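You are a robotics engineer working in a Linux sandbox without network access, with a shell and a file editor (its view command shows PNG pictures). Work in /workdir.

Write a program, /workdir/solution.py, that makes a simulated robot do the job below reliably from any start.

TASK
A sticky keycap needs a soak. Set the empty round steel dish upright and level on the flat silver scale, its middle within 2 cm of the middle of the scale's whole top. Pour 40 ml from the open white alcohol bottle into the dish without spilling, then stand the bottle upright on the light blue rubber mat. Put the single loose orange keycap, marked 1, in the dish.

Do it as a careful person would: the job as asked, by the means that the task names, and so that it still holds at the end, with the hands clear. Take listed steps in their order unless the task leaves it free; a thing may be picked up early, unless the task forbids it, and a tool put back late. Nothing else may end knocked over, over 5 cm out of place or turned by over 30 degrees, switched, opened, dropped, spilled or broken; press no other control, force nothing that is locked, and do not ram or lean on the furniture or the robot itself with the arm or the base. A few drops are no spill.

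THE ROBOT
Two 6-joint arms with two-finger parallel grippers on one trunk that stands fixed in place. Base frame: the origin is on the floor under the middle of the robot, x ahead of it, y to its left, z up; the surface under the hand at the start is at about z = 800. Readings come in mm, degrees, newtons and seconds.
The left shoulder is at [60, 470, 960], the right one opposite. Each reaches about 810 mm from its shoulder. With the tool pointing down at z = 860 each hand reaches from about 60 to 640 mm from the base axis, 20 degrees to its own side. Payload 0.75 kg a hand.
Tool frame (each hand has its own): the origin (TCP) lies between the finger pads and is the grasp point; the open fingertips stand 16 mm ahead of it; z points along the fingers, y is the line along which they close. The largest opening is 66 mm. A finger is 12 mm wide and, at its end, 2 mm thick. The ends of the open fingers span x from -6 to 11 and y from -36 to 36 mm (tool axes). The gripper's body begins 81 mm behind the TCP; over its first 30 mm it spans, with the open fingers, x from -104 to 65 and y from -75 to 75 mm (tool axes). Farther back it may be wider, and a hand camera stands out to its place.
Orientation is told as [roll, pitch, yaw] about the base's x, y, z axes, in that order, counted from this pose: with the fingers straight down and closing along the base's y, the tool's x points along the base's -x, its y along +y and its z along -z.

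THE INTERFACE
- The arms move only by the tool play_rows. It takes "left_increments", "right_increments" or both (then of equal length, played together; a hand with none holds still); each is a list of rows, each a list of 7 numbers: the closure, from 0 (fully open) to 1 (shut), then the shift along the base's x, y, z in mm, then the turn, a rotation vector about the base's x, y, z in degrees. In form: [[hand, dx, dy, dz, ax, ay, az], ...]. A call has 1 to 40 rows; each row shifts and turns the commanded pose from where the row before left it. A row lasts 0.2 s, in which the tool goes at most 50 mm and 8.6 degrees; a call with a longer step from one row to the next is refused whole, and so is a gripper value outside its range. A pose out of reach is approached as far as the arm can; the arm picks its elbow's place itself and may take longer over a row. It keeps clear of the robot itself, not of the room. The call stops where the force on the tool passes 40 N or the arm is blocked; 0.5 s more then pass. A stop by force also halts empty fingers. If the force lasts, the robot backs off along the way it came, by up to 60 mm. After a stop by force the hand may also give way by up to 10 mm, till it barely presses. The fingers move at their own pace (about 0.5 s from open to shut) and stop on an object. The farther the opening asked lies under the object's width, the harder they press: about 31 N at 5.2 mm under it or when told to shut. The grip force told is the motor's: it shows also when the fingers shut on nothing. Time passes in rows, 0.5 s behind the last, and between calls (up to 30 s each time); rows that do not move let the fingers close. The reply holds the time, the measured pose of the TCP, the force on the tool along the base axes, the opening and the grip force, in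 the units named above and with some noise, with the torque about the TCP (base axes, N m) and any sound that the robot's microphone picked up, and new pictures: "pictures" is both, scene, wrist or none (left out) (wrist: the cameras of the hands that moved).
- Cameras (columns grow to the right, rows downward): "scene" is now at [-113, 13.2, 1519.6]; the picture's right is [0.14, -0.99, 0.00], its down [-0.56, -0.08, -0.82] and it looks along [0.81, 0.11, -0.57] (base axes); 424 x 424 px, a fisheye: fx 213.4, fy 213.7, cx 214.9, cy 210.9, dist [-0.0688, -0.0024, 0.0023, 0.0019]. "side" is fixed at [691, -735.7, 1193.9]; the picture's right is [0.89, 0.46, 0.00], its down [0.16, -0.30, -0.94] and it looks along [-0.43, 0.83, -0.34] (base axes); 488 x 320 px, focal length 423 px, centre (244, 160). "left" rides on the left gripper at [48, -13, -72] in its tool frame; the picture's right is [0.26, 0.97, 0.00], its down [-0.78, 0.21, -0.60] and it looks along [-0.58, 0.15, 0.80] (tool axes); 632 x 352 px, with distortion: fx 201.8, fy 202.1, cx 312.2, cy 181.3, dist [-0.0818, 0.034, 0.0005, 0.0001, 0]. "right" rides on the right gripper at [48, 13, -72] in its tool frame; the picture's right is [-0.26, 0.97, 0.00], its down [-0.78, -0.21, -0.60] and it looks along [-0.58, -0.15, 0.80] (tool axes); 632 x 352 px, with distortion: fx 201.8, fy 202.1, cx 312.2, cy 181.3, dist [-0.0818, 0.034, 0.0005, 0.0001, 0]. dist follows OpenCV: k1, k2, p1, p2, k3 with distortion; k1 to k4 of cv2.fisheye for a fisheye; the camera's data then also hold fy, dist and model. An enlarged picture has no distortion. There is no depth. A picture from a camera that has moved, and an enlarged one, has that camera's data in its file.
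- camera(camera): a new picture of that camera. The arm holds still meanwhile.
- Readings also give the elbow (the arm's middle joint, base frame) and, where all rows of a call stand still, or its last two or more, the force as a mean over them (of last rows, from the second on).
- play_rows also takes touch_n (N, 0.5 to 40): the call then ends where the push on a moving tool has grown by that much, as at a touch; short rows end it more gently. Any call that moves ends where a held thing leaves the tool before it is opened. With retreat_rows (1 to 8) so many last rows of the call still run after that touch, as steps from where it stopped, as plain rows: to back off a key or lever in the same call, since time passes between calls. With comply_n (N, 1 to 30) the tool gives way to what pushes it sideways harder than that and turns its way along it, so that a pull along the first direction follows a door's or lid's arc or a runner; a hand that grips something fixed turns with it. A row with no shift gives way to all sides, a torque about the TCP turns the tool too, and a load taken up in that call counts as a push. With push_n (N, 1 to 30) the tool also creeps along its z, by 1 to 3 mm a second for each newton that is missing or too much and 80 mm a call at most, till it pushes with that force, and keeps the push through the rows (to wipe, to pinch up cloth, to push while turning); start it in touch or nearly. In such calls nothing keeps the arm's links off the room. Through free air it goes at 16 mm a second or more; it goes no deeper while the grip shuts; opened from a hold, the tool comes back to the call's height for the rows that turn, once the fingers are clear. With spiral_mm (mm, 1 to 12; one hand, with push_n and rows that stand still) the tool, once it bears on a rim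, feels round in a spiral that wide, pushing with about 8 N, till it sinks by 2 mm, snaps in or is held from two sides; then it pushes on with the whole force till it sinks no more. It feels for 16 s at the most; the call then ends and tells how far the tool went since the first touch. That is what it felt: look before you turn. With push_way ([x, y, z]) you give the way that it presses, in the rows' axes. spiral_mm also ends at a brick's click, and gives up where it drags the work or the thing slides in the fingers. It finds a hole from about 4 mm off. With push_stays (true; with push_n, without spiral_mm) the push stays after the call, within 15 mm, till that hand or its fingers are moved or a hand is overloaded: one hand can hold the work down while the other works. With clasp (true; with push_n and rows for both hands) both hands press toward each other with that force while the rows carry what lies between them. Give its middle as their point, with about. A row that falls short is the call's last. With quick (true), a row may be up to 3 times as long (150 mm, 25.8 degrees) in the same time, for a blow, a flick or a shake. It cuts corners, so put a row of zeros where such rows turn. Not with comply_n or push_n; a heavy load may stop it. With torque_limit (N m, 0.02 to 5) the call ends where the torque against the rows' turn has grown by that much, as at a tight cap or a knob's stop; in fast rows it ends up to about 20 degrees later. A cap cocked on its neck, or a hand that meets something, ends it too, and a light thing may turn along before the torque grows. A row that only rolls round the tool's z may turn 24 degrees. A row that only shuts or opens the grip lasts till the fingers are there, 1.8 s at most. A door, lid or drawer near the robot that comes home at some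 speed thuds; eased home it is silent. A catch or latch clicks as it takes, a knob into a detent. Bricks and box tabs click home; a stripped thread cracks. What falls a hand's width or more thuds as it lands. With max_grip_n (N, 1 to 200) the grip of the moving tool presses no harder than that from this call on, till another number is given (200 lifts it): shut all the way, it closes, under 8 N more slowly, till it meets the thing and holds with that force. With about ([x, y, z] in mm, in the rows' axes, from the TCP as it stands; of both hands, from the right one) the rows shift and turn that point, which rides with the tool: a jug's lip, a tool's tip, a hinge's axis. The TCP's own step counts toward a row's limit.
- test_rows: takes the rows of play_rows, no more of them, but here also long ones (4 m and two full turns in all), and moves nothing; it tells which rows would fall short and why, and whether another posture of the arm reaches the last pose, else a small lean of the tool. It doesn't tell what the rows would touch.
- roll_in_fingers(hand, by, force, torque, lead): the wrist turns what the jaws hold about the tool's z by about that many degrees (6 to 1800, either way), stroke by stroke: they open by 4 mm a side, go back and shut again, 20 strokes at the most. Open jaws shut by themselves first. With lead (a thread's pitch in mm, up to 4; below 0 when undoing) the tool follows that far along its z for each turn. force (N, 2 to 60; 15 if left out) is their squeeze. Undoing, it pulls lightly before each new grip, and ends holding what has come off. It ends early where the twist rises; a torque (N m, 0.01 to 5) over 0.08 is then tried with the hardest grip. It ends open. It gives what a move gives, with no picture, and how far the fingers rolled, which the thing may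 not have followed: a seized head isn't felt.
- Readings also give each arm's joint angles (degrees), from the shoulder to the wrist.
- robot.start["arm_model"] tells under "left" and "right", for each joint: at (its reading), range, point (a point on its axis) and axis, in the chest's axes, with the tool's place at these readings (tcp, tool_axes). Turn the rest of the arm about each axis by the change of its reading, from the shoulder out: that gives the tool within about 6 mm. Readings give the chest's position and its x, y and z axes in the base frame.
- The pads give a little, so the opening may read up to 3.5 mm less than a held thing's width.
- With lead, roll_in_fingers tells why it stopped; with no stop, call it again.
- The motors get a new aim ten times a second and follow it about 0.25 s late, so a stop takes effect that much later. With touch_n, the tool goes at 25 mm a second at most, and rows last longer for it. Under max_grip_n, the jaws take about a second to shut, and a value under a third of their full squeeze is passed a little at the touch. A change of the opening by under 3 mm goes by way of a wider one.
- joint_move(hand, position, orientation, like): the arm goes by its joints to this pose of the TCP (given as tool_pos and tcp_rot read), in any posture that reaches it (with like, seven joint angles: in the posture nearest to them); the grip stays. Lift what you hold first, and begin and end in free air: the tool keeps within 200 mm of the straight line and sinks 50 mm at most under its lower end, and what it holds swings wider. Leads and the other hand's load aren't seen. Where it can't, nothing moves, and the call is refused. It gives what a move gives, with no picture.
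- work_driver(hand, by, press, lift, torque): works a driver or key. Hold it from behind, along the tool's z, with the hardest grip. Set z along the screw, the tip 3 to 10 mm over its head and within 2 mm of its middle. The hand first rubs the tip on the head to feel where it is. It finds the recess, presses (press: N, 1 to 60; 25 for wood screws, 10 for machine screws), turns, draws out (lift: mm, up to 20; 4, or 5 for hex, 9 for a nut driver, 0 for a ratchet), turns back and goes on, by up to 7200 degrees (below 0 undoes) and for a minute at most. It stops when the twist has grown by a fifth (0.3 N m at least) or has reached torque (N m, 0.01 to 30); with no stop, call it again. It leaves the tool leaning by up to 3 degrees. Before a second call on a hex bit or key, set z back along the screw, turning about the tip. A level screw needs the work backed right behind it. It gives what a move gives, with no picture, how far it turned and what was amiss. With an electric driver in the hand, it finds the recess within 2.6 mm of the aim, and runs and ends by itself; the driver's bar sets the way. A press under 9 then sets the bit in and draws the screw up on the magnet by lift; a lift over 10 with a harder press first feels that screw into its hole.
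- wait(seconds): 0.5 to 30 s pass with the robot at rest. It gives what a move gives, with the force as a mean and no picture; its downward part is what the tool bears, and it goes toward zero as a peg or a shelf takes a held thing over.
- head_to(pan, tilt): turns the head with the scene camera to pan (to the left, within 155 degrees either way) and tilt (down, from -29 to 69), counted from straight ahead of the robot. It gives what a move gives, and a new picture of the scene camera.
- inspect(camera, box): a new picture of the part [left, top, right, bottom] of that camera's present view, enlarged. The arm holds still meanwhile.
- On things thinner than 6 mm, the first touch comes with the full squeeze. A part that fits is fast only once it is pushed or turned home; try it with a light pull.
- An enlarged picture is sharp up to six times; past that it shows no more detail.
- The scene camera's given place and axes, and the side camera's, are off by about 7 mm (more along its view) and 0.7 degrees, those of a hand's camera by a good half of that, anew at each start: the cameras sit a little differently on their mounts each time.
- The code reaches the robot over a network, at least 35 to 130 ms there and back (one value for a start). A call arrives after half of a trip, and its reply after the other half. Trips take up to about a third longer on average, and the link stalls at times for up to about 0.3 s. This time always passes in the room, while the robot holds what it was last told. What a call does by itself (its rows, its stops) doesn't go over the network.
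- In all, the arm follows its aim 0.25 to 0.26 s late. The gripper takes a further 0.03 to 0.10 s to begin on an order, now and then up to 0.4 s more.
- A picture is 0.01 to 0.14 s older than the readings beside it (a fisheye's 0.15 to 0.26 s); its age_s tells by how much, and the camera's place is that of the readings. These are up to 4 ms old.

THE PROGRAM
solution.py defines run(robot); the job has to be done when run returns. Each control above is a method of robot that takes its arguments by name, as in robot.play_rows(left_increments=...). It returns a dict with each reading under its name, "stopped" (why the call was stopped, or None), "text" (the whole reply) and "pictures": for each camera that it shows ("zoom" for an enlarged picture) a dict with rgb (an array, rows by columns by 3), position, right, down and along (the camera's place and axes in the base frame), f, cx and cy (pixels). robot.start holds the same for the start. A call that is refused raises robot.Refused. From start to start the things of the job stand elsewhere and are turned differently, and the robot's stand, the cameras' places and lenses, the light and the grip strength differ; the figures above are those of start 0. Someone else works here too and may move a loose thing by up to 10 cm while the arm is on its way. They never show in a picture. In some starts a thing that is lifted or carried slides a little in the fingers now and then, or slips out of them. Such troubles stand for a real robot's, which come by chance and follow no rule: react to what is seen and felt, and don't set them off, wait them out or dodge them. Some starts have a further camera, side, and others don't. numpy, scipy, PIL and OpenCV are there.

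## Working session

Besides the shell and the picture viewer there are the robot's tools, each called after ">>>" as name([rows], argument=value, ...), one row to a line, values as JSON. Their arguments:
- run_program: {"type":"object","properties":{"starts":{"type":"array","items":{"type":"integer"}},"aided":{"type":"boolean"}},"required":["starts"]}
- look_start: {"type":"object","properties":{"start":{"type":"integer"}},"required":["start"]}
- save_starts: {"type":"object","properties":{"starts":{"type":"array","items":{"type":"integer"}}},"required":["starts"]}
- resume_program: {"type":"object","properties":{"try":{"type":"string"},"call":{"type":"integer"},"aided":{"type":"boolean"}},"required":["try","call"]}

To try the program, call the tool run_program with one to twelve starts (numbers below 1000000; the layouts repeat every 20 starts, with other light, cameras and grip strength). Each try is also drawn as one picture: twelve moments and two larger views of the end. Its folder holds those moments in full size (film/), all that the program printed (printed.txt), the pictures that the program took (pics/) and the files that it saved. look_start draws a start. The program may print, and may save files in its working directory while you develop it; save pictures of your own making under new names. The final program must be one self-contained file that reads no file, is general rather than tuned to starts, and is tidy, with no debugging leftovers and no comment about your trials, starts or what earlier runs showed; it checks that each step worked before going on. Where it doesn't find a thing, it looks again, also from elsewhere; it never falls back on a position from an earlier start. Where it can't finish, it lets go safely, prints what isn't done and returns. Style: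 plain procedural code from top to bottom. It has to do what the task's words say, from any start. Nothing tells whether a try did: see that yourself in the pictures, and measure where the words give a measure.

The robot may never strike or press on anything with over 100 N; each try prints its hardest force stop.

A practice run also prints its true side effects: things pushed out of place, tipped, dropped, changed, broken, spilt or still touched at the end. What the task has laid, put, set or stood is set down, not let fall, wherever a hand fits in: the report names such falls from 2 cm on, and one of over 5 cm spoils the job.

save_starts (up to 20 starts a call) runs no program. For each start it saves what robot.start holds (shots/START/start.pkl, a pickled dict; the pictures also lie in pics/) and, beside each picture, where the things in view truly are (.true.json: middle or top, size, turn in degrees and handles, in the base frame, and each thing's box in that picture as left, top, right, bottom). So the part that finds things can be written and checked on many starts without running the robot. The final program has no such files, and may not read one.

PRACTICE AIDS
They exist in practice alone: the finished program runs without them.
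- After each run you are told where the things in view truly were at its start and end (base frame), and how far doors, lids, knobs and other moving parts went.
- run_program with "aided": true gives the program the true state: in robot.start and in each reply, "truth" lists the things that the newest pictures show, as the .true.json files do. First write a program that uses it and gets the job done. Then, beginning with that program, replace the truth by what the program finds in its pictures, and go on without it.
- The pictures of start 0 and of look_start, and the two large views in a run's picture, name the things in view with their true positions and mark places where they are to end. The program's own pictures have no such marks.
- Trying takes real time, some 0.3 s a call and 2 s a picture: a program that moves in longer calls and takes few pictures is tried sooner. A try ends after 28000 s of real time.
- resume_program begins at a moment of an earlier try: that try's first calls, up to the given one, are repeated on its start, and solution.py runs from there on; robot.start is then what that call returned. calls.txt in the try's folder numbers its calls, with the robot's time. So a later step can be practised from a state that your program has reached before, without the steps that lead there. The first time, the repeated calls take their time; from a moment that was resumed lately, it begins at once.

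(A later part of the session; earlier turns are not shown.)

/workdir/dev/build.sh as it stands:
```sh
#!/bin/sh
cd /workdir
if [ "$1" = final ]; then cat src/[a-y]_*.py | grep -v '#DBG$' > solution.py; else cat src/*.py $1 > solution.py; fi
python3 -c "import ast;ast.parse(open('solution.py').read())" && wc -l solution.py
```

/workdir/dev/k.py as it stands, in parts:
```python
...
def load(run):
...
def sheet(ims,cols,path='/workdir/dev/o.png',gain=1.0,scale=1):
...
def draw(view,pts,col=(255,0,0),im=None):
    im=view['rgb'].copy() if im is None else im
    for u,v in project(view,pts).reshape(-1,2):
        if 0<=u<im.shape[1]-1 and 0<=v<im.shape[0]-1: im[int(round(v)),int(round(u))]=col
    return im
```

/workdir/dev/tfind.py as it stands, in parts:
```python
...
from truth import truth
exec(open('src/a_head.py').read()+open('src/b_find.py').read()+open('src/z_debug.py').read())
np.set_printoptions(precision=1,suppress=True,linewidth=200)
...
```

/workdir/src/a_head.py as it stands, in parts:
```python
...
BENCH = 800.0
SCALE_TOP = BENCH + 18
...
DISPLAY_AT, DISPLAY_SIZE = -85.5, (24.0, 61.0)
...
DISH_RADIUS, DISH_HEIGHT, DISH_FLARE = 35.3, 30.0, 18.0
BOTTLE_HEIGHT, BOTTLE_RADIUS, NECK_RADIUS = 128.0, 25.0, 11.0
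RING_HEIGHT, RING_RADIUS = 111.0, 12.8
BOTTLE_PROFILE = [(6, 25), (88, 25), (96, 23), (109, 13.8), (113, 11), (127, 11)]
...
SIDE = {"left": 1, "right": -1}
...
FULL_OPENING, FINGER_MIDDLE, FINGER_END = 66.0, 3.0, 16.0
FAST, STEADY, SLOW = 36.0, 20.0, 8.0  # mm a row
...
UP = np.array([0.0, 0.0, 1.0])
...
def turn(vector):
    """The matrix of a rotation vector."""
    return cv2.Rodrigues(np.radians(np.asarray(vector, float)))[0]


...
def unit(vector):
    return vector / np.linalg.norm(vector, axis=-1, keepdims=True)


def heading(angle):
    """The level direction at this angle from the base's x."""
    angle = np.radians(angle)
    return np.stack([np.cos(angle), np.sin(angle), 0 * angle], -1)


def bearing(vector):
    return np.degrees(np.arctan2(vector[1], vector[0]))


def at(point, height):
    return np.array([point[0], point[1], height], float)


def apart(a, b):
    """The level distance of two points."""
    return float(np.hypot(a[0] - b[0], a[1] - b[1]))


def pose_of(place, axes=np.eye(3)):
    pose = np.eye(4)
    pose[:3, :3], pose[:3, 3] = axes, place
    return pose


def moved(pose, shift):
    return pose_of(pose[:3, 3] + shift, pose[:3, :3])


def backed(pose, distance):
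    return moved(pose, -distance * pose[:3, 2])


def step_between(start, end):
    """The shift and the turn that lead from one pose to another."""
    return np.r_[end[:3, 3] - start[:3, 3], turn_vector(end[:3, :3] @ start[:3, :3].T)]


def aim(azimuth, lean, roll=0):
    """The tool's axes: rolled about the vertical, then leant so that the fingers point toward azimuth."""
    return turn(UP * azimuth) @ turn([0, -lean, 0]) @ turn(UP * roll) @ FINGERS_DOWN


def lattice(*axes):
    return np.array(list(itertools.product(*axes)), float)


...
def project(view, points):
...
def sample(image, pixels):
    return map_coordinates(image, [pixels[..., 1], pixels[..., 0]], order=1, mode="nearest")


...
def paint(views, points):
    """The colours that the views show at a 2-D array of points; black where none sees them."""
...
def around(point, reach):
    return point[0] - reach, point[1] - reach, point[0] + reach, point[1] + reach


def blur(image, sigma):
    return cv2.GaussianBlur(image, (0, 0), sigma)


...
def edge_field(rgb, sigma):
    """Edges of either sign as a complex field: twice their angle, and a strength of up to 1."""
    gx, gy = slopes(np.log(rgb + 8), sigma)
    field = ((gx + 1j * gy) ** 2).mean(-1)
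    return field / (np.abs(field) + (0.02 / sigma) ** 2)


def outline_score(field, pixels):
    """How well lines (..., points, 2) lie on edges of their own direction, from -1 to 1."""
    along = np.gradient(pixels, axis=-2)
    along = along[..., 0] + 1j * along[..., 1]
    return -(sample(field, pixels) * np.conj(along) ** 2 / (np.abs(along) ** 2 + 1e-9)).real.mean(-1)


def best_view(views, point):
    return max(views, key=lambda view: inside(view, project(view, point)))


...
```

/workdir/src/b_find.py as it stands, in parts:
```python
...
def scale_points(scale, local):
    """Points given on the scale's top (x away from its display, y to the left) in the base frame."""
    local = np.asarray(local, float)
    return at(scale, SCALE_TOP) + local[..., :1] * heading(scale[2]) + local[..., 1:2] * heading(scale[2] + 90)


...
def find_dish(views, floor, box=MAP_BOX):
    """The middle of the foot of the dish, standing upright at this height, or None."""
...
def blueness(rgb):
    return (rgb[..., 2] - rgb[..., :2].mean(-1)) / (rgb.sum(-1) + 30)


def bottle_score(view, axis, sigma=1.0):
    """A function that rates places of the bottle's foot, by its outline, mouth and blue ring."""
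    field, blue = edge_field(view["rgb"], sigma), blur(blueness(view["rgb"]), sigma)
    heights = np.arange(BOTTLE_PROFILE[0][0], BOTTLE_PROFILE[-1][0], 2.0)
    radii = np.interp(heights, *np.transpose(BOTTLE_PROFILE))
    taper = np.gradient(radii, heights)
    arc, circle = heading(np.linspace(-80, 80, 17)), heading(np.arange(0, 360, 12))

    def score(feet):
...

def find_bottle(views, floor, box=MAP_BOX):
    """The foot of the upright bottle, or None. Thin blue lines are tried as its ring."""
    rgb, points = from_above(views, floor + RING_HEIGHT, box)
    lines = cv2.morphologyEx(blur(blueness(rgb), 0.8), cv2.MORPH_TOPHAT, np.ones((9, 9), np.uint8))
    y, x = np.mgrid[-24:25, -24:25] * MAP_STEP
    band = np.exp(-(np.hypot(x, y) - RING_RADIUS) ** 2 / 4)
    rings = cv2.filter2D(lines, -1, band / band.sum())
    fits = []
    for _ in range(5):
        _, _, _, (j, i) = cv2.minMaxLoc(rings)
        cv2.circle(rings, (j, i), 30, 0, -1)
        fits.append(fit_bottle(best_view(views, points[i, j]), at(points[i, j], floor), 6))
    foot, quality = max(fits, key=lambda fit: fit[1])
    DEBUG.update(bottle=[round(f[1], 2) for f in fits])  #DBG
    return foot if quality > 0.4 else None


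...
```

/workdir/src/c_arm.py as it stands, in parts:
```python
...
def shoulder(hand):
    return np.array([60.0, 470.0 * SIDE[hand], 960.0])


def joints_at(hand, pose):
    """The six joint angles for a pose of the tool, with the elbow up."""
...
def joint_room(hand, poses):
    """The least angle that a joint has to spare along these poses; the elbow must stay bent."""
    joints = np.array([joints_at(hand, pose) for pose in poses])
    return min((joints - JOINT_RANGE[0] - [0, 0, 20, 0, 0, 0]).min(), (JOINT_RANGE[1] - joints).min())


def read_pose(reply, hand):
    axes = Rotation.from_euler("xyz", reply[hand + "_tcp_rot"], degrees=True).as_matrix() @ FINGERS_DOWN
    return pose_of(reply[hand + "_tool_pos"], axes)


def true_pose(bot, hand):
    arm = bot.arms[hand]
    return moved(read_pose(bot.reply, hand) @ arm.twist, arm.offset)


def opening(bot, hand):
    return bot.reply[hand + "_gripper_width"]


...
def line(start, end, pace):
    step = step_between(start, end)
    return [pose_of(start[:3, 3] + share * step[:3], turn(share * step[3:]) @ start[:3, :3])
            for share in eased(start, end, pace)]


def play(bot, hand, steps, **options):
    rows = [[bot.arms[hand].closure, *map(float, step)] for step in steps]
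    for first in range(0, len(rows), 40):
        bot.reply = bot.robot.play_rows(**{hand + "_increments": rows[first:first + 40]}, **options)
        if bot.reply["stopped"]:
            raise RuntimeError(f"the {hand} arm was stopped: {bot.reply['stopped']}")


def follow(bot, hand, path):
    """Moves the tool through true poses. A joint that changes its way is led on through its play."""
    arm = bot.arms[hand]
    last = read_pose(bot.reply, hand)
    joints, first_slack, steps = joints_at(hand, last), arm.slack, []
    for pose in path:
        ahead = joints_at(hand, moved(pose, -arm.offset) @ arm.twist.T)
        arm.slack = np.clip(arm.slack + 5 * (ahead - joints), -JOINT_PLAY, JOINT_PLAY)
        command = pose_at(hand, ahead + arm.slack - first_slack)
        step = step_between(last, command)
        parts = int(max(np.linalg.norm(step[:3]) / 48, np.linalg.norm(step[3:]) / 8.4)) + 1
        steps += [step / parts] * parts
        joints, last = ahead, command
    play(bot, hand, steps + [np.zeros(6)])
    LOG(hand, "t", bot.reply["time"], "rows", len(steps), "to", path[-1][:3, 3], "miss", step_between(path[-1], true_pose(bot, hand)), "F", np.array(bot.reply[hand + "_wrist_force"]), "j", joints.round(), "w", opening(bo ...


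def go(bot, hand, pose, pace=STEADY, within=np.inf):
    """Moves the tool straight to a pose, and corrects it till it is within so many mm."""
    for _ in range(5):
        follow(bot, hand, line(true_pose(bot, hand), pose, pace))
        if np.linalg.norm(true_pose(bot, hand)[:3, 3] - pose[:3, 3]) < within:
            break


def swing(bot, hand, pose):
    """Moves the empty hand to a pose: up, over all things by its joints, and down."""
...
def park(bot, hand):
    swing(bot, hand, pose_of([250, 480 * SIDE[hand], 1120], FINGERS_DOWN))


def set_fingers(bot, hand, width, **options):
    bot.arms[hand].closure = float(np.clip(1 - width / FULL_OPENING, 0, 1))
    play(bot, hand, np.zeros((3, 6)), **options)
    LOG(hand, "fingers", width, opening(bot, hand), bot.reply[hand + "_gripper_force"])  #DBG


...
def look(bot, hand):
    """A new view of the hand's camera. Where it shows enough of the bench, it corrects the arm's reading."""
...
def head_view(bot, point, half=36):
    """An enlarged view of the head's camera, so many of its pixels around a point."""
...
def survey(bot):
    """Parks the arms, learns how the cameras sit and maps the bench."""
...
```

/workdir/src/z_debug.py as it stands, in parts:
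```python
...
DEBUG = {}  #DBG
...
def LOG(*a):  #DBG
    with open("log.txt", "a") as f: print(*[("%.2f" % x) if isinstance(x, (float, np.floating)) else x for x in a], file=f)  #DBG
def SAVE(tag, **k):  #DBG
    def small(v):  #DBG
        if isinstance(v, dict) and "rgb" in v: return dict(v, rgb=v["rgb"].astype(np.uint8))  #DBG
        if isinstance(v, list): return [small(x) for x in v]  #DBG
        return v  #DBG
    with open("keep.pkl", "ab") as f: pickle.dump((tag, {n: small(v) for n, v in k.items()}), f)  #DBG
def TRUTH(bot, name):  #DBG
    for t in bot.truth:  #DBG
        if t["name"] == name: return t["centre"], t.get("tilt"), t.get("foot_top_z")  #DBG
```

```bash
cd /workdir && python3 - <<'E'
s=open('src/c_arm.py').read()
s=s.replace('''    play(bot, hand, steps + [np.zeros(6)])
''','''    before = joints_at(hand, read_pose(bot.reply, hand))  #DBG
    play(bot, hand, steps + [np.zeros(6)])
    if not hasattr(arm, "cmd"): arm.cmd = read_pose(bot.robot.start, hand)  #DBG
    for step in steps: arm.cmd = pose_of(arm.cmd[:3, 3] + step[:3], turn(step[3:]) @ arm.cmd[:3, :3])  #DBG
    SAVE("move", hand=hand, before=before, cmd=joints_at(hand, arm.cmd), got=joints_at(hand, read_pose(bot.reply, hand)), want=joints, slack=arm.slack, width=opening(bot, hand), rows=len(steps))  #DBG
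''')
open('src/c_arm.py','w').write(s)
E
cat > src/d_job.py <<'E'


# ---------------------------------------------------------------- the job

def nearer_hand(bot, place):
    return "left" if place[1] > bot.scale[1] else "right"


def azimuth_of(hand, place):
    return bearing(place - shoulder(hand))


def close_in(bot, hand, thing, grasp_of, find, distances):
    """Brings the open hand to a thing in stages, with a look at each. Gives its place, or None if it is lost."""
    swing(bot, hand, backed(grasp_of(thing), distances[0]))
    stage = 0
    for _ in range(16):
        seen = find(look(bot, hand), thing)
        LOG("close_in", stage, thing, seen, DEBUG.get("dish"), DEBUG.get("bottle"))  #DBG
        if seen is None or apart(seen, thing) > 8:
            if stage > 0:
                go(bot, hand, backed(grasp_of(thing), distances[0]))
            if seen is None:
                return None
            stage = 0
        elif np.linalg.norm(step_between(true_pose(bot, hand), backed(grasp_of(seen), distances[stage]))[:3]) < (
                2.5 + distances[stage] / 8):
            stage += 1
            if stage == len(distances):
                return seen
        thing = seen
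        go(bot, hand, backed(grasp_of(thing), distances[stage]), STEADY, 1.5 + distances[stage] / 15)
    return None


def dish_grasp(hand, foot, veer):
    """The tool's pose that pinches the dish's wall, so many degrees round from the arm's side."""
    azimuth, depth = azimuth_of(hand, foot) + veer, 4
    axes = aim(azimuth, DISH_FLARE, 90 * SIDE[hand])
    rim = foot + UP * DISH_HEIGHT - DISH_RADIUS * heading(azimuth)
    return pose_of(rim + axes @ [-FINGER_MIDDLE, 0, depth], axes)


def place_dish(bot):
    foot = find_dish(bot.views, BENCH)
    hand = nearer_hand(bot, foot)
    goal = dish_grasp(hand, at(bot.scale, SCALE_TOP), 0)

    def grasp_of(place):
        grasps = [dish_grasp(hand, place, veer) for veer in (0, 30, -30, 55, -55, 80, -80)]
        return max(grasps, key=lambda g: min(14, joint_room(hand, [g] + line(moved(g, UP * 35), moved(goal, UP * 17), 80))))

    set_fingers(bot, hand, 26)
    foot = close_in(bot, hand, foot, grasp_of,
                    lambda view, place: find_dish([view], BENCH, around(place, 160)), (90, 35, 0))
    set_fingers(bot, hand, 0)
    go(bot, hand, moved(grasp_of(foot), UP * 40), SLOW, 4)
    go(bot, hand, moved(goal, UP * 22), STEADY, 6)
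    view = look(bot, hand)
    go(bot, hand, moved(goal, UP * 10), SLOW, 2)
    go(bot, hand, moved(goal, -UP * 1), SLOW)
    look(bot, hand)
    LOG("true", TRUTH(bot, "rinsing dish"))  #DBG
    set_fingers(bot, hand, 20)
    go(bot, hand, backed(true_pose(bot, hand), 60))
    park(bot, hand)
    view = head_view(bot, at(bot.scale, SCALE_TOP))
    bot.dish = find_dish([view], SCALE_TOP, around(bot.scale, 90))
    LOG("dish", bot.dish, DEBUG["dish"], "true", TRUTH(bot, "rinsing dish"))  #DBG
    SAVE("display", view=head_view(bot, scale_points(bot.scale, [DISPLAY_AT, 0]), 16), scale=bot.scale)  #DBG


def bottle_grasp(foot, azimuth):
    """The tool's pose that holds the upright bottle by its waist."""
    return pose_of(foot + UP * 60 + 8 * heading(azimuth), aim(azimuth, 55))


def tipped(dish, way, tilt):
    """The bottle's pose, tipped toward way with its lip over the dish and its side clear of the rim."""
    axes = turn(heading(way + 90) * tilt)
    lip = UP * BOTTLE_HEIGHT + NECK_RADIUS * heading(way)
    heights = np.arange(0, BOTTLE_HEIGHT)
    side = (np.outer(heights, UP) + np.outer(np.interp(heights, *np.transpose(BOTTLE_PROFILE)), heading(way)) - lip) @ axes.T
    ground = np.where(side @ heading(way) > -DISH_RADIUS, DISH_HEIGHT, 0)
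    return pose_of(dish + UP * ((ground - side[:, 2]).max() + 12) - 5 * heading(way) - axes @ lip, axes)


def pour(bot):
    foot = find_bottle(bot.views, BENCH)
    hand = nearer_hand(bot, foot)
    inward = -SIDE[hand]
    set_fingers(bot, hand, FULL_OPENING)
    grasp_of = lambda place: bottle_grasp(place, azimuth_of(hand, place) + 35 * inward)
    foot = close_in(bot, hand, foot, grasp_of,
                    lambda view, place: find_bottle([view], BENCH, around(place, 130)), (130, 65, 0))
    set_fingers(bot, hand, 0)
    look(bot, hand)
    LOG("true", TRUTH(bot, "alcohol bottle"))  #DBG
    go(bot, hand, moved(grasp_of(foot), UP * 60), SLOW, 5)
    look(bot, hand)
    LOG("true", TRUTH(bot, "alcohol bottle"))  #DBG
    azimuth = azimuth_of(hand, bot.dish) + 28 * inward
    way = azimuth + 53 * inward
    hold = bottle_grasp(np.zeros(3), azimuth)
    stage = pose_of(at(bot.dish, BENCH + 60) - 90 * heading(way)) @ hold
    go(bot, hand, stage, STEADY, 5)
    look(bot, hand)
    LOG("true", TRUTH(bot, "alcohol bottle"), (true_pose(bot, hand) @ np.linalg.inv(hold))[:3] @ [0, 0, 64, 1] - at(bot.dish, 0), "dish", TRUTH(bot, "rinsing dish"))  #DBG
    go(bot, hand, tipped(bot.dish, way, 50) @ hold, STEADY, 4)
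    for tilt in [55, 58, 61] + list(range(62, 80)):
        go(bot, hand, tipped(bot.dish, way, tilt) @ hold, SLOW)
        look(bot, hand)
        est = true_pose(bot, hand) @ np.linalg.inv(hold)
        view = head_view(bot, bot.dish, 40)
        LOG("POUR", tilt, np.degrees(np.arccos(est[2, 2])), est[:3] @ [0, 0, 64, 1] - at(bot.dish, 0), TRUTH(bot, "alcohol bottle"), TRUTH(bot, "rinsing dish")[0])  #DBG
        SAVE("pour", view=view, est=est, truth=bot.truth, display=head_view(bot, scale_points(bot.scale, [DISPLAY_AT, 0]), 16), scale=bot.scale, time=bot.reply["time"])  #DBG
    go(bot, hand, tipped(bot.dish, way, 50) @ hold, STEADY)
    go(bot, hand, stage, STEADY)


def run(robot):
    arms = {hand: SimpleNamespace(offset=np.zeros(3), twist=np.eye(4), mount=np.zeros(3), slack=np.zeros(6),
                                  closure=0.0) for hand in SIDE}
    bot = SimpleNamespace(robot=robot, reply=robot.start, arms=arms, head_error=np.zeros(6))
    survey(bot)
    place_dish(bot)
    pour(bot)
E
dev/build.sh
```

```text
817 solution.py
```

>>> run_program(starts=[0], aided=true)

```text
start 0: the program crashed; ended at 83 s after 50 calls; force stops 0; side effects: none; picture: runs/009_start0/film.png
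truly, at the start (base frame, mm): rinsing dish middle [269.0, 287.0, 815.0], turned -34.0 degrees; parts scale pan top [368.0, 70.0, 818.0], turned -90.0 degrees; alcohol bottle middle [384.0, -64.0, 864.0], turned 58.0 degrees; silicone mat middle [590.0, 0.0, 801.0], turned -89.0 degrees; number keycap middle [330.0, -200.0, 804.0], turned -90.0 degrees; dish top [269.0, 287.0, 804.0], turned -34.0 degrees; parts scale tare button middle [264.0, 15.0, 819.0], slid to -0.0 (shut 0.0, open 2.0); parts scale middle [350.0, 70.0, 809.0], turned -90.0 degrees; board brush middle [515.0, -50.0, 807.0], turned -84.0 degrees; pair of tweezers middle [600.0, -212.0, 804.0], turned -6.0 degrees; leg middle [592.0, -217.0, 804.0], turned to -0.0 degrees (shut 0.0, open 4.0); green row board middle [590.0, 70.0, 805.0], turned -87.0 degrees
truly, at the end (base frame, mm): rinsing dish middle [349.0, 69.0, 833.0], turned -47.0 degrees; parts scale pan top [368.0, 70.0, 818.0], turned -90.0 degrees; alcohol bottle middle [384.0, -64.0, 864.0], turned 58.0 degrees; silicone mat middle [590.0, 0.0, 801.0], turned -89.0 degrees; number keycap middle [330.0, -200.0, 804.0], turned -90.0 degrees; dish top [349.0, 69.0, 822.0], turned -47.0 degrees; board brush middle [515.0, -50.0, 807.0], turned -84.0 degrees; parts scale tare button middle [264.0, 15.0, 819.0], slid to -0.0 (shut 0.0, open 2.0); pair of tweezers middle [600.0, -212.0, 804.0], turned -6.0 degrees; leg middle [592.0, -217.0, 804.0], turned to -0.0 degrees (shut 0.0, open 4.0); parts scale middle [350.0, 70.0, 809.0], turned -90.0 degrees; green row board middle [590.0, 70.0, 805.0], turned -87.0 degrees; wrapped left keyboard case middle [594.0, -414.0, 827.0], turned -90.0 degrees; led board middle [720.0, -190.0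, 802.0], turned -95.0 degrees; solder wire dispenser middle [728.0, 30.0, 807.0], turned 82.0 degrees; led board middle [770.0, -190.0, 802.0], turned -86.0 degrees
truly, parts that move: parts scale tare button slides from 0 (shut) to 2 (open) mm: -0 at the start, -0 to -0 on the way, -0 at the end; leg turns from 0 (shut) to 4 (open) degrees: -0 at the start, -0 to -0 on the way, -0 at the end
Traceback (most recent call last):
  File "solution.py", line 802, in run
    pour(bot)
    ~~~~^^^^^
  File "solution.py", line 774, in pour
    go(bot, hand, moved(grasp_of(foot), UP * 60), SLOW, 5)
                        ~~~~~~~~^^^^^^
  File "solution.py", line 768, in <lambda>
    grasp_of = lambda place: bottle_grasp(place, azimuth_of(hand, place) + 35 * inward)
                                                 ~~~~~~~~~~^^^^^^^^^^^^^
  File "solution.py", line 685, in azimuth_of
    return bearing(place - shoulder(hand))
                   ~~~~~~^~~~~~~~~~~~~~~~
TypeError: unsupported operand type(s) for -: 'NoneType' and 'float'
```

```bash
cd /workdir && sed -n '/^dish/,$p' $(ls -d runs/* | tail -1)/log.txt | cut -c1-200
```

```text
dish [351.2  59.6 818. ] (0.9369667172431946, np.float32(0.78070325)) true ([349.0, 69.0, 833.0], 0, [818.0, 849.0])
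right fingers 66.00 66.00 0.00
right t 70.00 rows 29 to [ 375.7 -172.1  934.6] miss [-2.7 -0.6 -9.4 -0.2  1.1  0.6] F [2.3 2.1 6. ] j [  24.    9.  122.   76.   48. -117.] w 66.00 
right look [-8.8 -6.5 -3.5 -2.1  0.4  0.7] offset [-8.8 -6.5 -3.5] [-0.7  2.2 -0.2]
close_in 0 [382.9 -73.9 800. ] [385.2 -69.3 800. ] (0.9369667172431946, np.float32(0.78070325)) [0.03, 0.09, 0.02, 0.63, 0.06]
right t 72.80 rows 3 to [ 378.2 -167.5  934.6] miss [-1.7 -1.6 -2.5 -0.2  0.4 -0.2] F [-10.3  -6.6   1.8] j [  24.   11.  120.   79.   48. -118.] w 66.00 
right look [-1.4  1.5  0.8 -0.4 -0.2 -0.7] offset [-10.2  -5.   -2.7] [-0.   2.6  0.1]
close_in 0 [385.2 -69.3 800. ] [384.6 -70.1 800. ] (0.9369667172431946, np.float32(0.78070325)) [0.16, 0.07, 0.65, -0.15, -0.03]
right t 76.40 rows 7 to [ 381.4 -115.2  897.3] miss [ 0.2  1.1  0.6  0.1  0.1 -0.2] F [-9.1 -8.4  4.1] j [  31.   21.  115.   87.   44. -124.] w 66.00 
right look [ 1.1 -0.2  0.3  0.6  0.5 -0.1] offset [-9.1 -5.2 -2.4] [-0.2  2.1  0.6]
close_in 1 [384.6 -70.1 800. ] None (0.9369667172431946, np.float32(0.78070325)) [0.35, 0.1, 0.01, 0.15, 0.11]
right t 80.10 rows 7 to [ 377.6 -168.3  934.6] miss [ 1.5  0.9 -0.4  0.  -0.2  0.1] F [12.7  7.6 -5.6] j [  24.   11.  120.   79.   49. -119.] w 66.00 
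right fingers 0 0.00 24.10
right look [-1.4  0.1  0.  -0.7 -0.5  0.2] offset [-10.4  -5.1  -2.4] [-0.1  2.7  0. ]
true ([384.0, -64.0, 864.0], 0, [800.0, 928.0])
```

```bash
cd /workdir && python3 - <<'E'
exec(open('/workdir/dev/k.py').read())
K=load('009')
L=[k for k in K if k.tag=='look' and k.hand=='right']
ims=[]
for k in L[:4]:
    f=np.array([384.6,-70.1,800])
    pts=np.array([f+UP*h+r*heading(np.arange(0,360,3.)) for h,r in [(0,25),(88,25),(111,12.8),(128,11)]])
    ims.append(draw(k.view,pts))
sheet(ims,2,gain=1.2)
E
```

```text
(no output)
```

View /workdir/dev/o.png

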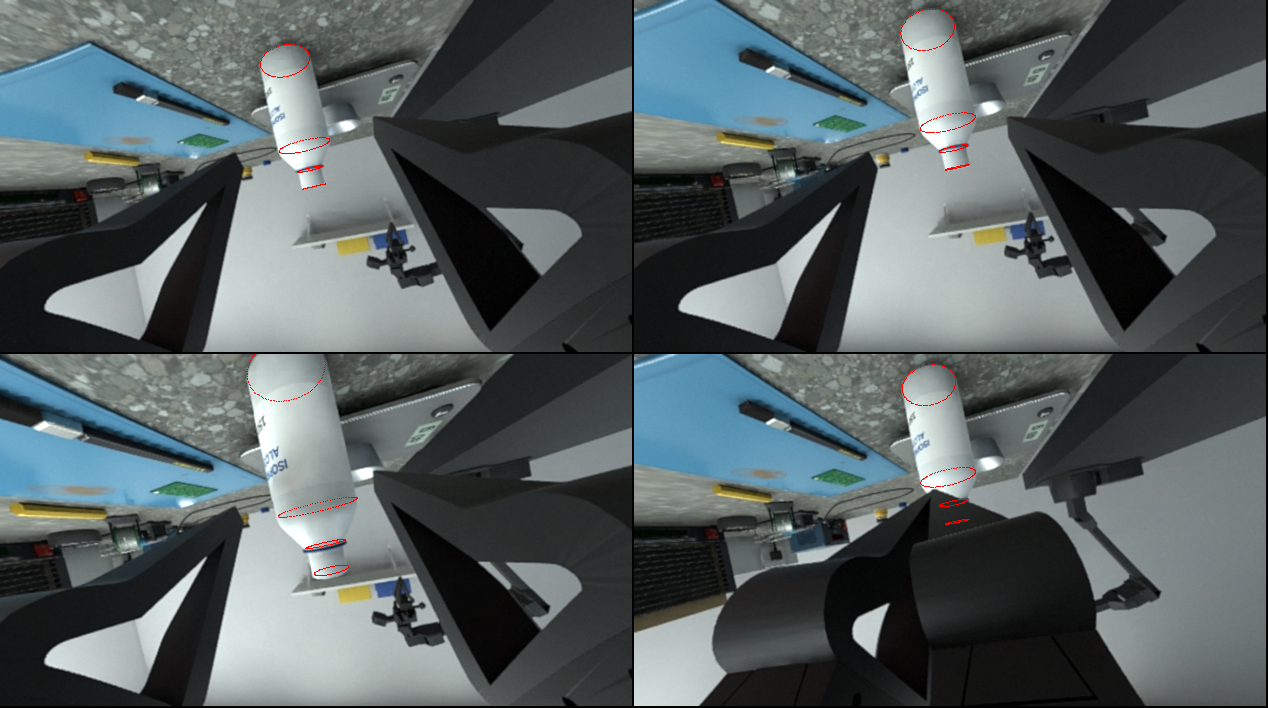

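```bash
cd /workdir && python3 - <<'E'
s=open('src/b_find.py').read()
a=s.index('def bottle_score'); b=s.index('def find_bottle')
s=s[:a]+'''def bottle_scores(view, feet, axes, sigma):
    """Rates poses of the bottle by its outline, mouth and blue ring."""
    field, blue = edge_field(view["rgb"], sigma), blur(blueness(view["rgb"]), sigma)
    heights = np.arange(BOTTLE_PROFILE[0][0], BOTTLE_PROFILE[-1][0], 3.0)
    radii = np.interp(heights, *np.transpose(BOTTLE_PROFILE))
    arc, circle = heading(np.linspace(-70, 70, 13)), heading(np.arange(0, 360, 15))
    feet, axes = feet[:, None], axes[:, None]
    rise = ((view["place"] - feet) * axes).sum(-1)
    toward = view["place"] - feet - rise[..., None] * axes
    distance, toward = np.linalg.norm(toward, axis=-1), unit(toward)
    across = np.cross(axes, toward)

    def pixels(*values):
        height, radius, cos, sin = (np.asarray(value)[..., None] for value in values)
        return project(view, feet + height * axes + radius * (cos * toward + sin * across))

    cos = np.clip((radii + np.gradient(radii, heights) * (rise - heights)) / distance, -0.8, 0.8)
    sides = sum(outline_score(field, pixels(heights, radii, cos, s * np.sqrt(1 - cos ** 2))) for s in (1, -1))
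    mouth = outline_score(field, pixels(BOTTLE_HEIGHT, NECK_RADIUS - 1, circle[:, 0], circle[:, 1]))
    ring, neck, slope = (sample(blue, pixels(RING_HEIGHT + dh, r, arc[:, 0], arc[:, 1]))
                         for dh, r in [(0, RING_RADIUS), (7, NECK_RADIUS), (-7, RING_RADIUS + 3.5)])
    return 0.25 * sides + 0.1 * mouth + 0.4 * np.tanh((ring - np.maximum(neck, slope)) / 0.1).mean(-1)


def fit_bottle(view, pose, spans):
    """The bottle's pose near a guess, and the fit's quality. Spans bound its shift and its pitch about the waist."""
    best, waist = np.zeros(4), pose[:3] @ [0, 0, BOTTLE_WAIST, 1]
    pixel = np.linalg.norm(waist - view["place"]) / view["f"][0]
    for step in (2.0, 0.7):
        tries = best + step * lattice(*[np.arange(-round(span / step), round(span / step) + 1) for span in spans])
        axes = heading(tries[:, 3])[:, [1, 2, 0]] @ pose[:3, :3].T
        feet = waist + tries[:, :3] @ pose[:3, :3].T - BOTTLE_WAIST * axes
        scores = bottle_scores(view, feet, axes, max(0.8, 0.5 * step / pixel))
        best, spans = tries[scores.argmax()], np.minimum(spans, step)
    return pose_of(feet[scores.argmax()], pose[:3, :3] @ turn([0, best[3], 0])), scores.max()


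'''+s[b:]
s=s.replace('''        fits.append(fit_bottle(best_view(views, points[i, j]), at(points[i, j], floor), 6))
    foot, quality''','''        fits.append(fit_bottle(best_view(views, points[i, j]), pose_of(at(points[i, j], floor)), [6, 6, 0, 0]))
    pose, quality''').replace("    return foot if quality > 0.4 else None","    return pose[:3, 3] if quality > 0.4 else None")
open('src/b_find.py','w').write(s)
s=open('src/a_head.py').read()
s=s.replace("BOTTLE_HEIGHT, BOTTLE_RADIUS, NECK_RADIUS = 128.0, 25.0, 11.0","BOTTLE_HEIGHT, BOTTLE_WAIST, BOTTLE_RADIUS, NECK_RADIUS = 128.0, 60.0, 25.0, 11.0")
open('src/a_head.py','w').write(s)
s=open('src/d_job.py').read()
s=s.replace('''                    lambda view, place: find_bottle([view], BENCH, around(place, 130)), (130, 65, 0))''','''                    bottle_near, (130, 65, 0))''')
s=s.replace('''def tipped(''','''def bottle_near(view, foot):
    pose, quality = fit_bottle(view, pose_of(at(foot, BENCH)), [12, 12, 6, 0])
    DEBUG.update(bottle=quality, dish=None)  #DBG
    return pose[:3, 3] if quality > 0.4 else None


def tipped(''')
open('src/d_job.py','w').write(s)
E
python3 - <<'E'
exec(open('/workdir/dev/k.py').read())
K=load('009')
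print(find_bottle(K[[k.tag for k in K].index('survey')].views,BENCH),DEBUG['bottle'])
L=[k for k in K if k.tag=='look' and k.hand=='right']
for k in L[:4]:
    t=time.time(); p,q=fit_bottle(k.view,pose_of([383,-74,800]),[12,12,6,0]); print(p[:3,3],q,time.time()-t)
E
dev/build.sh
```

```text
[383.7 -74.4 800. ] [np.float64(0.73), np.float64(0.1), np.float64(0.07), np.float64(-0.03), np.float64(0.23)]
[385.  -71.3 800. ] 0.6838972519256861 0.06649971008300781
[384.3 -72.1 800.7] 0.7299250659037733 0.06706690788269043
[385.  -72.7 801.3] 0.6767570371862779 0.06925272941589355
[384.3 -72.1 800.7] 0.3717471669708381 0.06678223609924316
819 solution.py
```

>>> run_program(starts=[0], aided=true)

```text
start 0: the program ran to its end; ended at 161 s after 141 calls; force stops 0; side effects: alcohol is still touched; picture: runs/010_start0/film.png
truly, at the start (base frame, mm): rinsing dish middle [269.0, 287.0, 815.0], turned -34.0 degrees; parts scale pan top [368.0, 70.0, 818.0], turned -90.0 degrees; alcohol bottle middle [384.0, -64.0, 864.0], turned 58.0 degrees; silicone mat middle [590.0, 0.0, 801.0], turned -89.0 degrees; number keycap middle [330.0, -200.0, 804.0], turned -90.0 degrees; dish top [269.0, 287.0, 804.0], turned -34.0 degrees; parts scale tare button middle [264.0, 15.0, 819.0], slid to -0.0 (shut 0.0, open 2.0); parts scale middle [350.0, 70.0, 809.0], turned -90.0 degrees; board brush middle [515.0, -50.0, 807.0], turned -84.0 degrees; pair of tweezers middle [600.0, -212.0, 804.0], turned -6.0 degrees; leg middle [592.0, -217.0, 804.0], turned to -0.0 degrees (shut 0.0, open 4.0); green row board middle [590.0, 70.0, 805.0], turned -87.0 degrees
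truly, at the end (base frame, mm): rinsing dish middle [347.0, 70.0, 833.0], turned -47.0 degrees; parts scale pan top [368.0, 70.0, 818.0], turned -90.0 degrees; alcohol bottle middle [416.0, 14.0, 939.0], turned 66.0 degrees; silicone mat middle [590.0, 0.0, 801.0], turned -89.0 degrees; number keycap middle [330.0, -200.0, 804.0], turned -90.0 degrees; dish top [347.0, 70.0, 822.0], turned -47.0 degrees; parts scale middle [350.0, 70.0, 809.0], turned -90.0 degrees; board brush middle [515.0, -50.0, 807.0], turned -84.0 degrees; parts scale tare button middle [264.0, 15.0, 819.0], slid to -0.0 (shut 0.0, open 2.0); green row board middle [590.0, 70.0, 805.0], turned -87.0 degrees; pair of tweezers middle [600.0, -212.0, 804.0], turned -6.0 degrees; leg middle [592.0, -217.0, 804.0], turned to -0.0 degrees (shut 0.0, open 4.0); solder wire dispenser middle [728.0, 30.0, 807.0], turned 82.0 degrees; iron lead middle [677.0, 282.0, 807.0]; solder spool middle [790.0, 115.0, 840.0], turned to 0.0 degrees (shut 0.0, open 360.0); led board middle [720.0, -190.0, 802.0], turned -95.0 degrees
truly, parts that move: parts scale tare button slides from 0 (shut) to 2 (open) mm: -0 at the start, -0 to -0 on the way, -0 at the end; leg turns from 0 (shut) to 4 (open) degrees: -0 at the start, -0 to -0 on the way, -0 at the end; solder spool turns from 0 (shut) to 360 (open) degrees: 0 at the start, 0 to 0 on the way, 0 at the end
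```

```bash
cd /workdir && sed -n '/^dish/,$p' $(ls -d runs/* | tail -1)/log.txt | cut -c1-200 | awk '/POUR/{p=1} !p || /POUR/ || (/look/ && n++%4==0)'
```

```text
dish [349.2  60.6 818. ] (0.9378836154937744, np.float32(0.78263736)) true ([347.0, 70.0, 833.0], 0, [818.0, 849.0])
right fingers 66.00 66.00 0.00
right t 67.30 rows 29 to [ 376.3 -172.6  934.6] miss [-2.4  0.1 -7.8 -0.1  1.2  0.6] F [2.3 0.4 6. ] j [  24.    9.  122.   76.   48. -117.] w 66.00 
right look [-9.2 -7.  -3.8 -1.9  0.3  0.7] offset [-9.2 -7.  -3.8] [-0.7  1.9 -0.2]
close_in 0 [383.7 -74.4 800. ] [385.  -70.5 800. ] None 0.67
right t 69.90 rows 3 to [ 377.9 -168.7  934.6] miss [-1.8 -1.6 -2.9 -0.   0.3 -0. ] F [-10.8  -7.4   2.3] j [  24.   11.  120.   79.   48. -118.] w 66.00 
right look [-1.1  2.3  1.  -0.7 -0.  -0.8] offset [-10.3  -4.7  -2.8] [0.1 2.6 0.1]
close_in 0 [385.  -70.5 800. ] [384.3 -72.6 800.7] None 0.73
right t 73.00 rows 6 to [ 381.  -117.7  898. ] miss [ 1.  -0.6  1.1 -0.3 -0.1 -0.3] F [-11.1  -8.    3.7] j [  31.   20.  115.   87.   44. -124.] w 66.00 
right look [ 1.9 -0.3 -0.3  0.7  0.4  0.1] offset [-8.4 -5.  -3.1] [-0.3  2.   0.5]
close_in 1 [384.3 -72.6 800.7] [385.6 -70.7 801.3] None 0.67
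right t 76.40 rows 7 to [386.2 -62.7 861.3] miss [-1.2 -0.3 -0.7  0.2  0.1 -0.1] F [ -9.8 -10.    5.2] j [  37.   29.  108.   93.   39. -126.] w 66.00 
right look LOST offset [-8.4 -5.  -3.1] [-0.3  2.   0.5]
close_in 2 [385.6 -70.7 801.3] [384.9 -72.8 799.9] None 0.61
right fingers 0 45.30 30.80
right look LOST offset [-8.4 -5.  -3.1] [-0.3  2.   0.5]
true ([386.0, -63.0, 864.0], 0, [800.0, 928.0])
right t 83.80 rows 13 to [385.5 -64.8 919.9] miss [-1.3 -1.2 -9.8 -0.7  0.6  0.2] F [ -0.6   2.3 -10.2] j [  37.   22.  106.   82.   39. -112.] w 45.30 
right t 85.20 rows 3 to [385.5 -64.8 919.9] miss [ 1.3  0.7 -1.3 -0.2 -0.   0.2] F [ 1.9  0.5 -9. ] j [  37.   22.  106.   82.   39. -112.] w 44.70 
right look [ 0.3  0.7  0.2 -0.6 -0.6 -0.1] offset [-8.1 -4.2 -2.9] [0.2 2.5 0. ]
true ([388.0, -68.0, 922.0], 1, [858.0, 987.0])
right t 88.60 rows 8 to [420.6  13.7 920. ] miss [ 0.9 -1.1  4.2  0.3 -0.4 -0.2] F [-14.6 -12.2  -0.1] j [ 41.  35.  83.  71.  42. -97.] w 44.70 
right look [ 5.4 -5.  -6.4  1.5 -0.5  0.5] offset [-2.6 -9.3 -9.3] [ 0.   1.  -0.7]
true ([423.0, 8.0, 927.0], 1, [862.0, 991.0]) [ 77.6 -61.  921.7] dish ([347.0, 70.0, 833.0], 0, [818.0, 849.0])
right t 94.90 rows 22 to [401.4  28.4 884. ] miss [-0.5 -2.  -0.5 -0.2  0.6  0.7] F [ -7.3 -16.4   1.1] j [ 59.  34.  83. -27.  25. -28.] w 44.70 
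right t 97.10 rows 7 to [404.   26.4 880.9] miss [-0.6  1.2 -0.4 -0.1  0.1  0.1] F [ -6.6 -17.1   0.5] j [ 60.  34.  83. -36.  26. -22.] w 44.70 
right look LOST offset [-2.6 -9.3 -9.3] [ 0.   1.  -0.7]
POUR 55 54.99 [ 50.  -37.5 886.8] ([396.0, 35.0, 900.0], 55, [839.0, 960.0]) [347.0, 70.0, 833.0]
right look LOST offset [-2.6 -9.3 -9.3] [ 0.   1.  -0.7]
POUR 58 58.16 [ 53.6 -39.4 888.1] ([400.0, 33.0, 901.0], 58, [843.0, 959.0]) [347.0, 70.0, 833.0]
POUR 61 60.88 [ 52.  -40.9 882.4] ([398.0, 32.0, 896.0], 61, [839.0, 952.0]) [347.0, 70.0, 833.0]
POUR 62 62.09 [ 51.7 -41.1 881. ] ([397.0, 32.0, 895.0], 62, [839.0, 950.0]) [347.0, 70.0, 833.0]
POUR 63 62.80 [ 52.3 -40.8 880.2] ([398.0, 33.0, 894.0], 63, [838.0, 949.0]) [347.0, 70.0, 833.0]
right look LOST offset [-2.6 -9.3 -9.3] [ 0.   1.  -0.7]
POUR 64 64.41 [ 54.9 -40.8 881.8] ([401.0, 33.0, 895.0], 64, [841.0, 949.0]) [347.0, 70.0, 833.0]
POUR 65 64.72 [ 53.6 -41.9 879.5] ([399.0, 31.0, 893.0], 65, [839.0, 947.0]) [347.0, 70.0, 833.0]
POUR 66 66.06 [ 53.6 -41.5 878.8] ([399.0, 32.0, 892.0], 66, [840.0, 945.0]) [347.0, 70.0, 833.0]
POUR 67 66.69 [ 53.3 -41.8 877. ] ([399.0, 32.0, 891.0], 67, [839.0, 943.0]) [347.0, 70.0, 833.0]
right look LOST offset [-2.6 -9.3 -9.3] [ 0.   1.  -0.7]
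POUR 68 68.30 [ 55.6 -41.6 877. ] ([401.0, 33.0, 891.0], 68, [840.0, 942.0]) [347.0, 70.0, 833.0]
POUR 69 68.66 [ 54.7 -41.8 876.9] ([400.0, 32.0, 891.0], 69, [840.0, 941.0]) [347.0, 70.0, 833.0]
POUR 70 70.26 [ 53.6 -41.9 875. ] ([399.0, 33.0, 889.0], 70, [840.0, 938.0]) [347.0, 70.0, 833.0]
POUR 71 71.07 [ 55.1 -41.9 875.8] ([400.0, 32.0, 890.0], 71, [841.0, 938.0]) [347.0, 70.0, 833.0]
right look LOST offset [-2.6 -9.3 -9.3] [ 0.   1.  -0.7]
POUR 72 72.05 [ 54.3 -42.6 876.4] ([400.0, 32.0, 891.0], 72, [843.0, 938.0]) [347.0, 70.0, 833.0]
POUR 73 73.00 [ 55.1 -42.2 878.8] ([401.0, 32.0, 893.0], 73, [847.0, 940.0]) [347.0, 70.0, 833.0]
POUR 74 73.85 [ 56.2 -41.5 879.3] ([401.0, 33.0, 894.0], 74, [848.0, 940.0]) [347.0, 70.0, 833.0]
POUR 75 74.87 [ 55.1 -42.7 876.9] ([400.0, 32.0, 891.0], 75, [846.0, 936.0]) [347.0, 70.0, 833.0]
right look LOST offset [-2.6 -9.3 -9.3] [ 0.   1.  -0.7]
POUR 76 75.99 [ 55.4 -42.9 877.1] ([401.0, 32.0, 892.0], 76, [848.0, 936.0]) [347.0, 70.0, 833.0]
POUR 77 77.15 [ 54.3 -43.5 878.3] ([399.0, 31.0, 893.0], 77, [850.0, 936.0]) [347.0, 70.0, 833.0]
POUR 78 78.22 [ 55.3 -42.8 878.9] ([400.0, 32.0, 894.0], 78, [852.0, 935.0]) [347.0, 70.0, 833.0]
POUR 79 78.98 [ 55.9 -42.5 878.4] ([401.0, 33.0, 893.0], 79, [852.0, 934.0]) [347.0, 70.0, 833.0]
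```

```bash
cd /workdir && python3 - <<'E'
exec(open('/workdir/dev/k.py').read())
K=load('010')
P=[k for k in K if k.tag=='pour']
def disp(view,scale):
    x,y=np.meshgrid(DISPLAY_AT+np.arange(16,-16,-0.4),np.arange(38,-38,-0.4),indexing='ij')
    return paint([view],scale_points(scale,np.dstack([x,y])))
print(P[0].display['rgb'].shape,P[0].view['rgb'].shape,[round(k.time) for k in P])
D=[k for k in K if k.tag=='display']
sheet([disp(D[0].view,D[0].scale)]+[disp(k.display,k.scale) for k in P],6,path='dev/o.png')
L=[k for k in K if k.tag=='look' and k.hand=='right']
sheet([cv2.resize(P[i].view['rgb'],(420,420)) for i in (0,14,20)]+[cv2.resize(L[i].view['rgb'],(420,234)) for i in (5,6,-3)],3,path='dev/o2.png')
E
```

```text
(424, 424, 3) (424, 424, 3) [98, 101, 104, 107, 109, 112, 115, 117, 120, 122, 125, 128, 130, 133, 135, 138, 141, 144, 146, 149, 152]
```

View /workdir/dev/o.png

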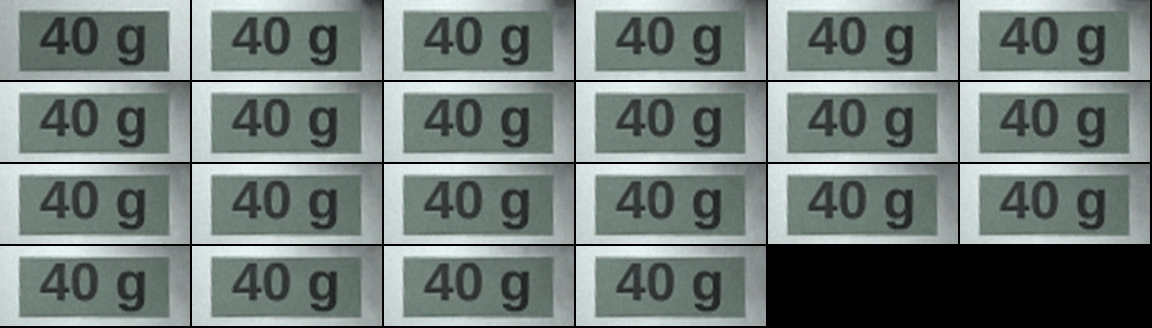

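View /workdir/dev/o2.png

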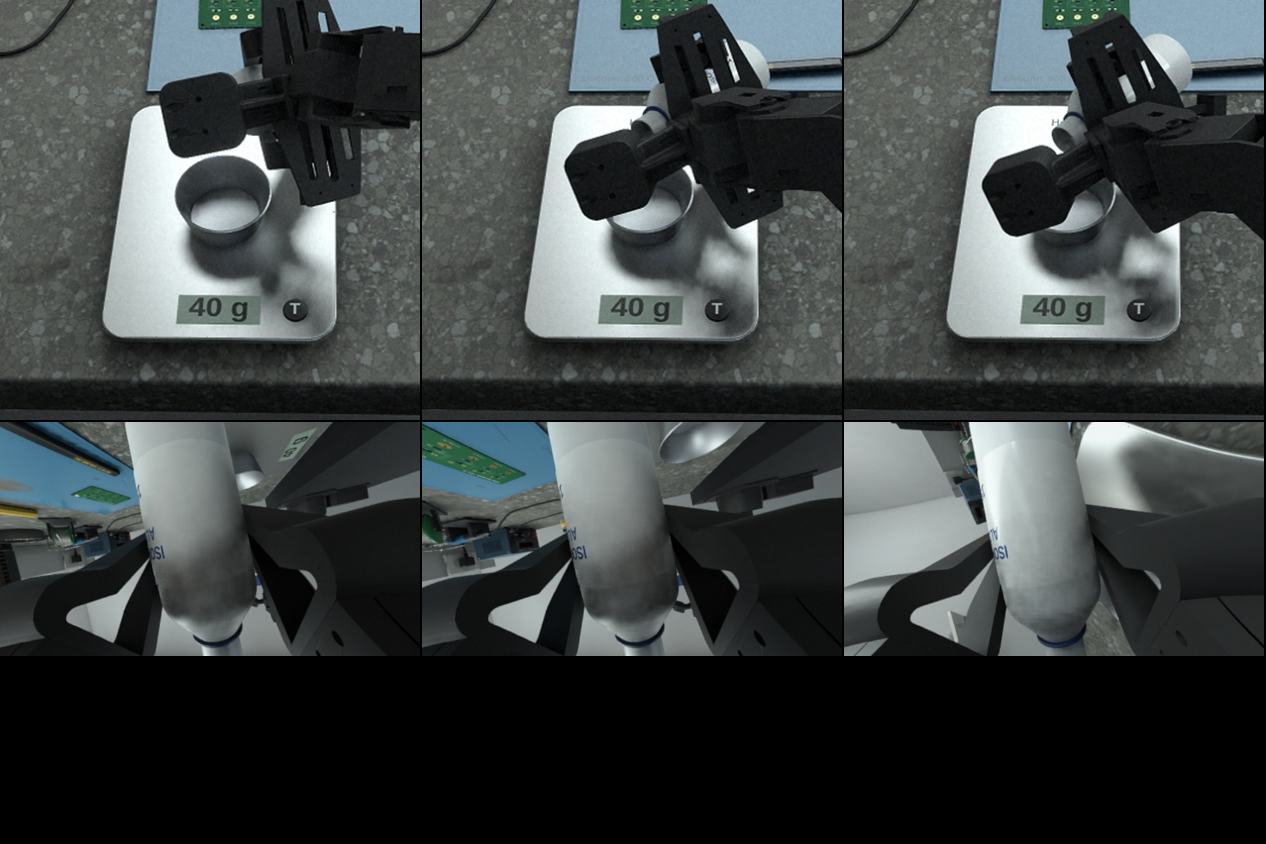

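```bash
cd /workdir && python3 - <<'E'
s=open('src/d_job.py').read()
s=s.replace('''    stage = pose_of(at(bot.dish, BENCH + 60) - 90 * heading(way)) @ hold
''','''    stage = pose_of(at(bot.dish, BENCH + 60) - 90 * heading(way)) @ hold
    other = "left" if hand == "right" else "right"
    set_fingers(bot, other, FULL_OPENING)
    post = at(bot.dish, BENCH + 110) + 190 * heading(way - 65 * inward)
    swing(bot, other, pose_of(post, aim(bearing(bot.dish - post), 15)))
    look(bot, other)
''')
s=s.replace('''    go(bot, hand, stage, STEADY, 5)
    look(bot, hand)
''','''    go(bot, hand, stage, STEADY, 5)
''').replace('''    go(bot, hand, moved(grasp_of(foot), UP * 60), SLOW, 5)
    look(bot, hand)
''','''    go(bot, hand, moved(grasp_of(foot), UP * 60), SLOW, 5)
''')
s=s.replace('''[55, 58, 61] + list(range(62, 80)):
        go(bot, hand, tipped(bot.dish, way, tilt) @ hold, SLOW)
        look(bot, hand)
''','''[60, 70, 76] + list(range(78, 96)):
        go(bot, hand, tipped(bot.dish, way, tilt) @ hold, SLOW)
        side = look(bot, other)
''').replace('''SAVE("pour", view=view,''','''SAVE("pour", side=side, dish=bot.dish, view=view,''')
open('src/d_job.py','w').write(s)
E
dev/build.sh
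```

```text
822 solution.py
```

>>> run_program(starts=[0], aided=true)

```text
start 0: the program ran to its end; ended at 177 s after 142 calls; force stops 0; side effects: spilled 9 ml or g; alcohol is still touched; something was spilt; picture: runs/011_start0/film.png
truly, at the start (base frame, mm): rinsing dish middle [269.0, 287.0, 815.0], turned -34.0 degrees; parts scale pan top [368.0, 70.0, 818.0], turned -90.0 degrees; alcohol bottle middle [384.0, -64.0, 864.0], turned 58.0 degrees; silicone mat middle [590.0, 0.0, 801.0], turned -89.0 degrees; number keycap middle [330.0, -200.0, 804.0], turned -90.0 degrees; dish top [269.0, 287.0, 804.0], turned -34.0 degrees; parts scale tare button middle [264.0, 15.0, 819.0], slid to -0.0 (shut 0.0, open 2.0); parts scale middle [350.0, 70.0, 809.0], turned -90.0 degrees; board brush middle [515.0, -50.0, 807.0], turned -84.0 degrees; pair of tweezers middle [600.0, -212.0, 804.0], turned -6.0 degrees; leg middle [592.0, -217.0, 804.0], turned to -0.0 degrees (shut 0.0, open 4.0); green row board middle [590.0, 70.0, 805.0], turned -87.0 degrees
truly, at the end (base frame, mm): rinsing dish middle [350.0, 69.0, 833.0], turned -47.0 degrees; parts scale pan top [368.0, 70.0, 818.0], turned -90.0 degrees; alcohol bottle middle [424.0, 12.0, 931.0], turned 64.0 degrees; silicone mat middle [590.0, 0.0, 801.0], turned -89.0 degrees; number keycap middle [330.0, -200.0, 804.0], turned -90.0 degrees; dish top [350.0, 69.0, 822.0], turned -47.0 degrees; parts scale middle [350.0, 70.0, 809.0], turned -90.0 degrees; board brush middle [515.0, -50.0, 807.0], turned -84.0 degrees; parts scale tare button middle [264.0, 15.0, 819.0], slid to -0.0 (shut 0.0, open 2.0); green row board middle [590.0, 70.0, 805.0], turned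 -87.0 degrees; iron lead middle [677.0, 282.0, 807.0]; pair of tweezers middle [600.0, -212.0, 804.0], turned -6.0 degrees; leg middle [592.0, -217.0, 804.0], turned to -0.0 degrees (shut 0.0, open 4.0); lid middle [630.0, 440.0, 808.0], turned -90.0 degrees; solder wire dispenser middle [728.0, 30.0, 807.0], turned 82.0 degrees; lid middle [720.0, 440.0, 845.0], turned -90.0 degrees
truly, parts that move: parts scale tare button slides from 0 (shut) to 2 (open) mm: -0 at the start, -0 to -0 on the way, -0 at the end; leg turns from 0 (shut) to 4 (open) degrees: -0 at the start, -0 to -0 on the way, -0 at the end; solder spool turns from 0 (shut) to 360 (open) degrees: 0 at the start, 0 to 0 on the way, 0 at the end
```

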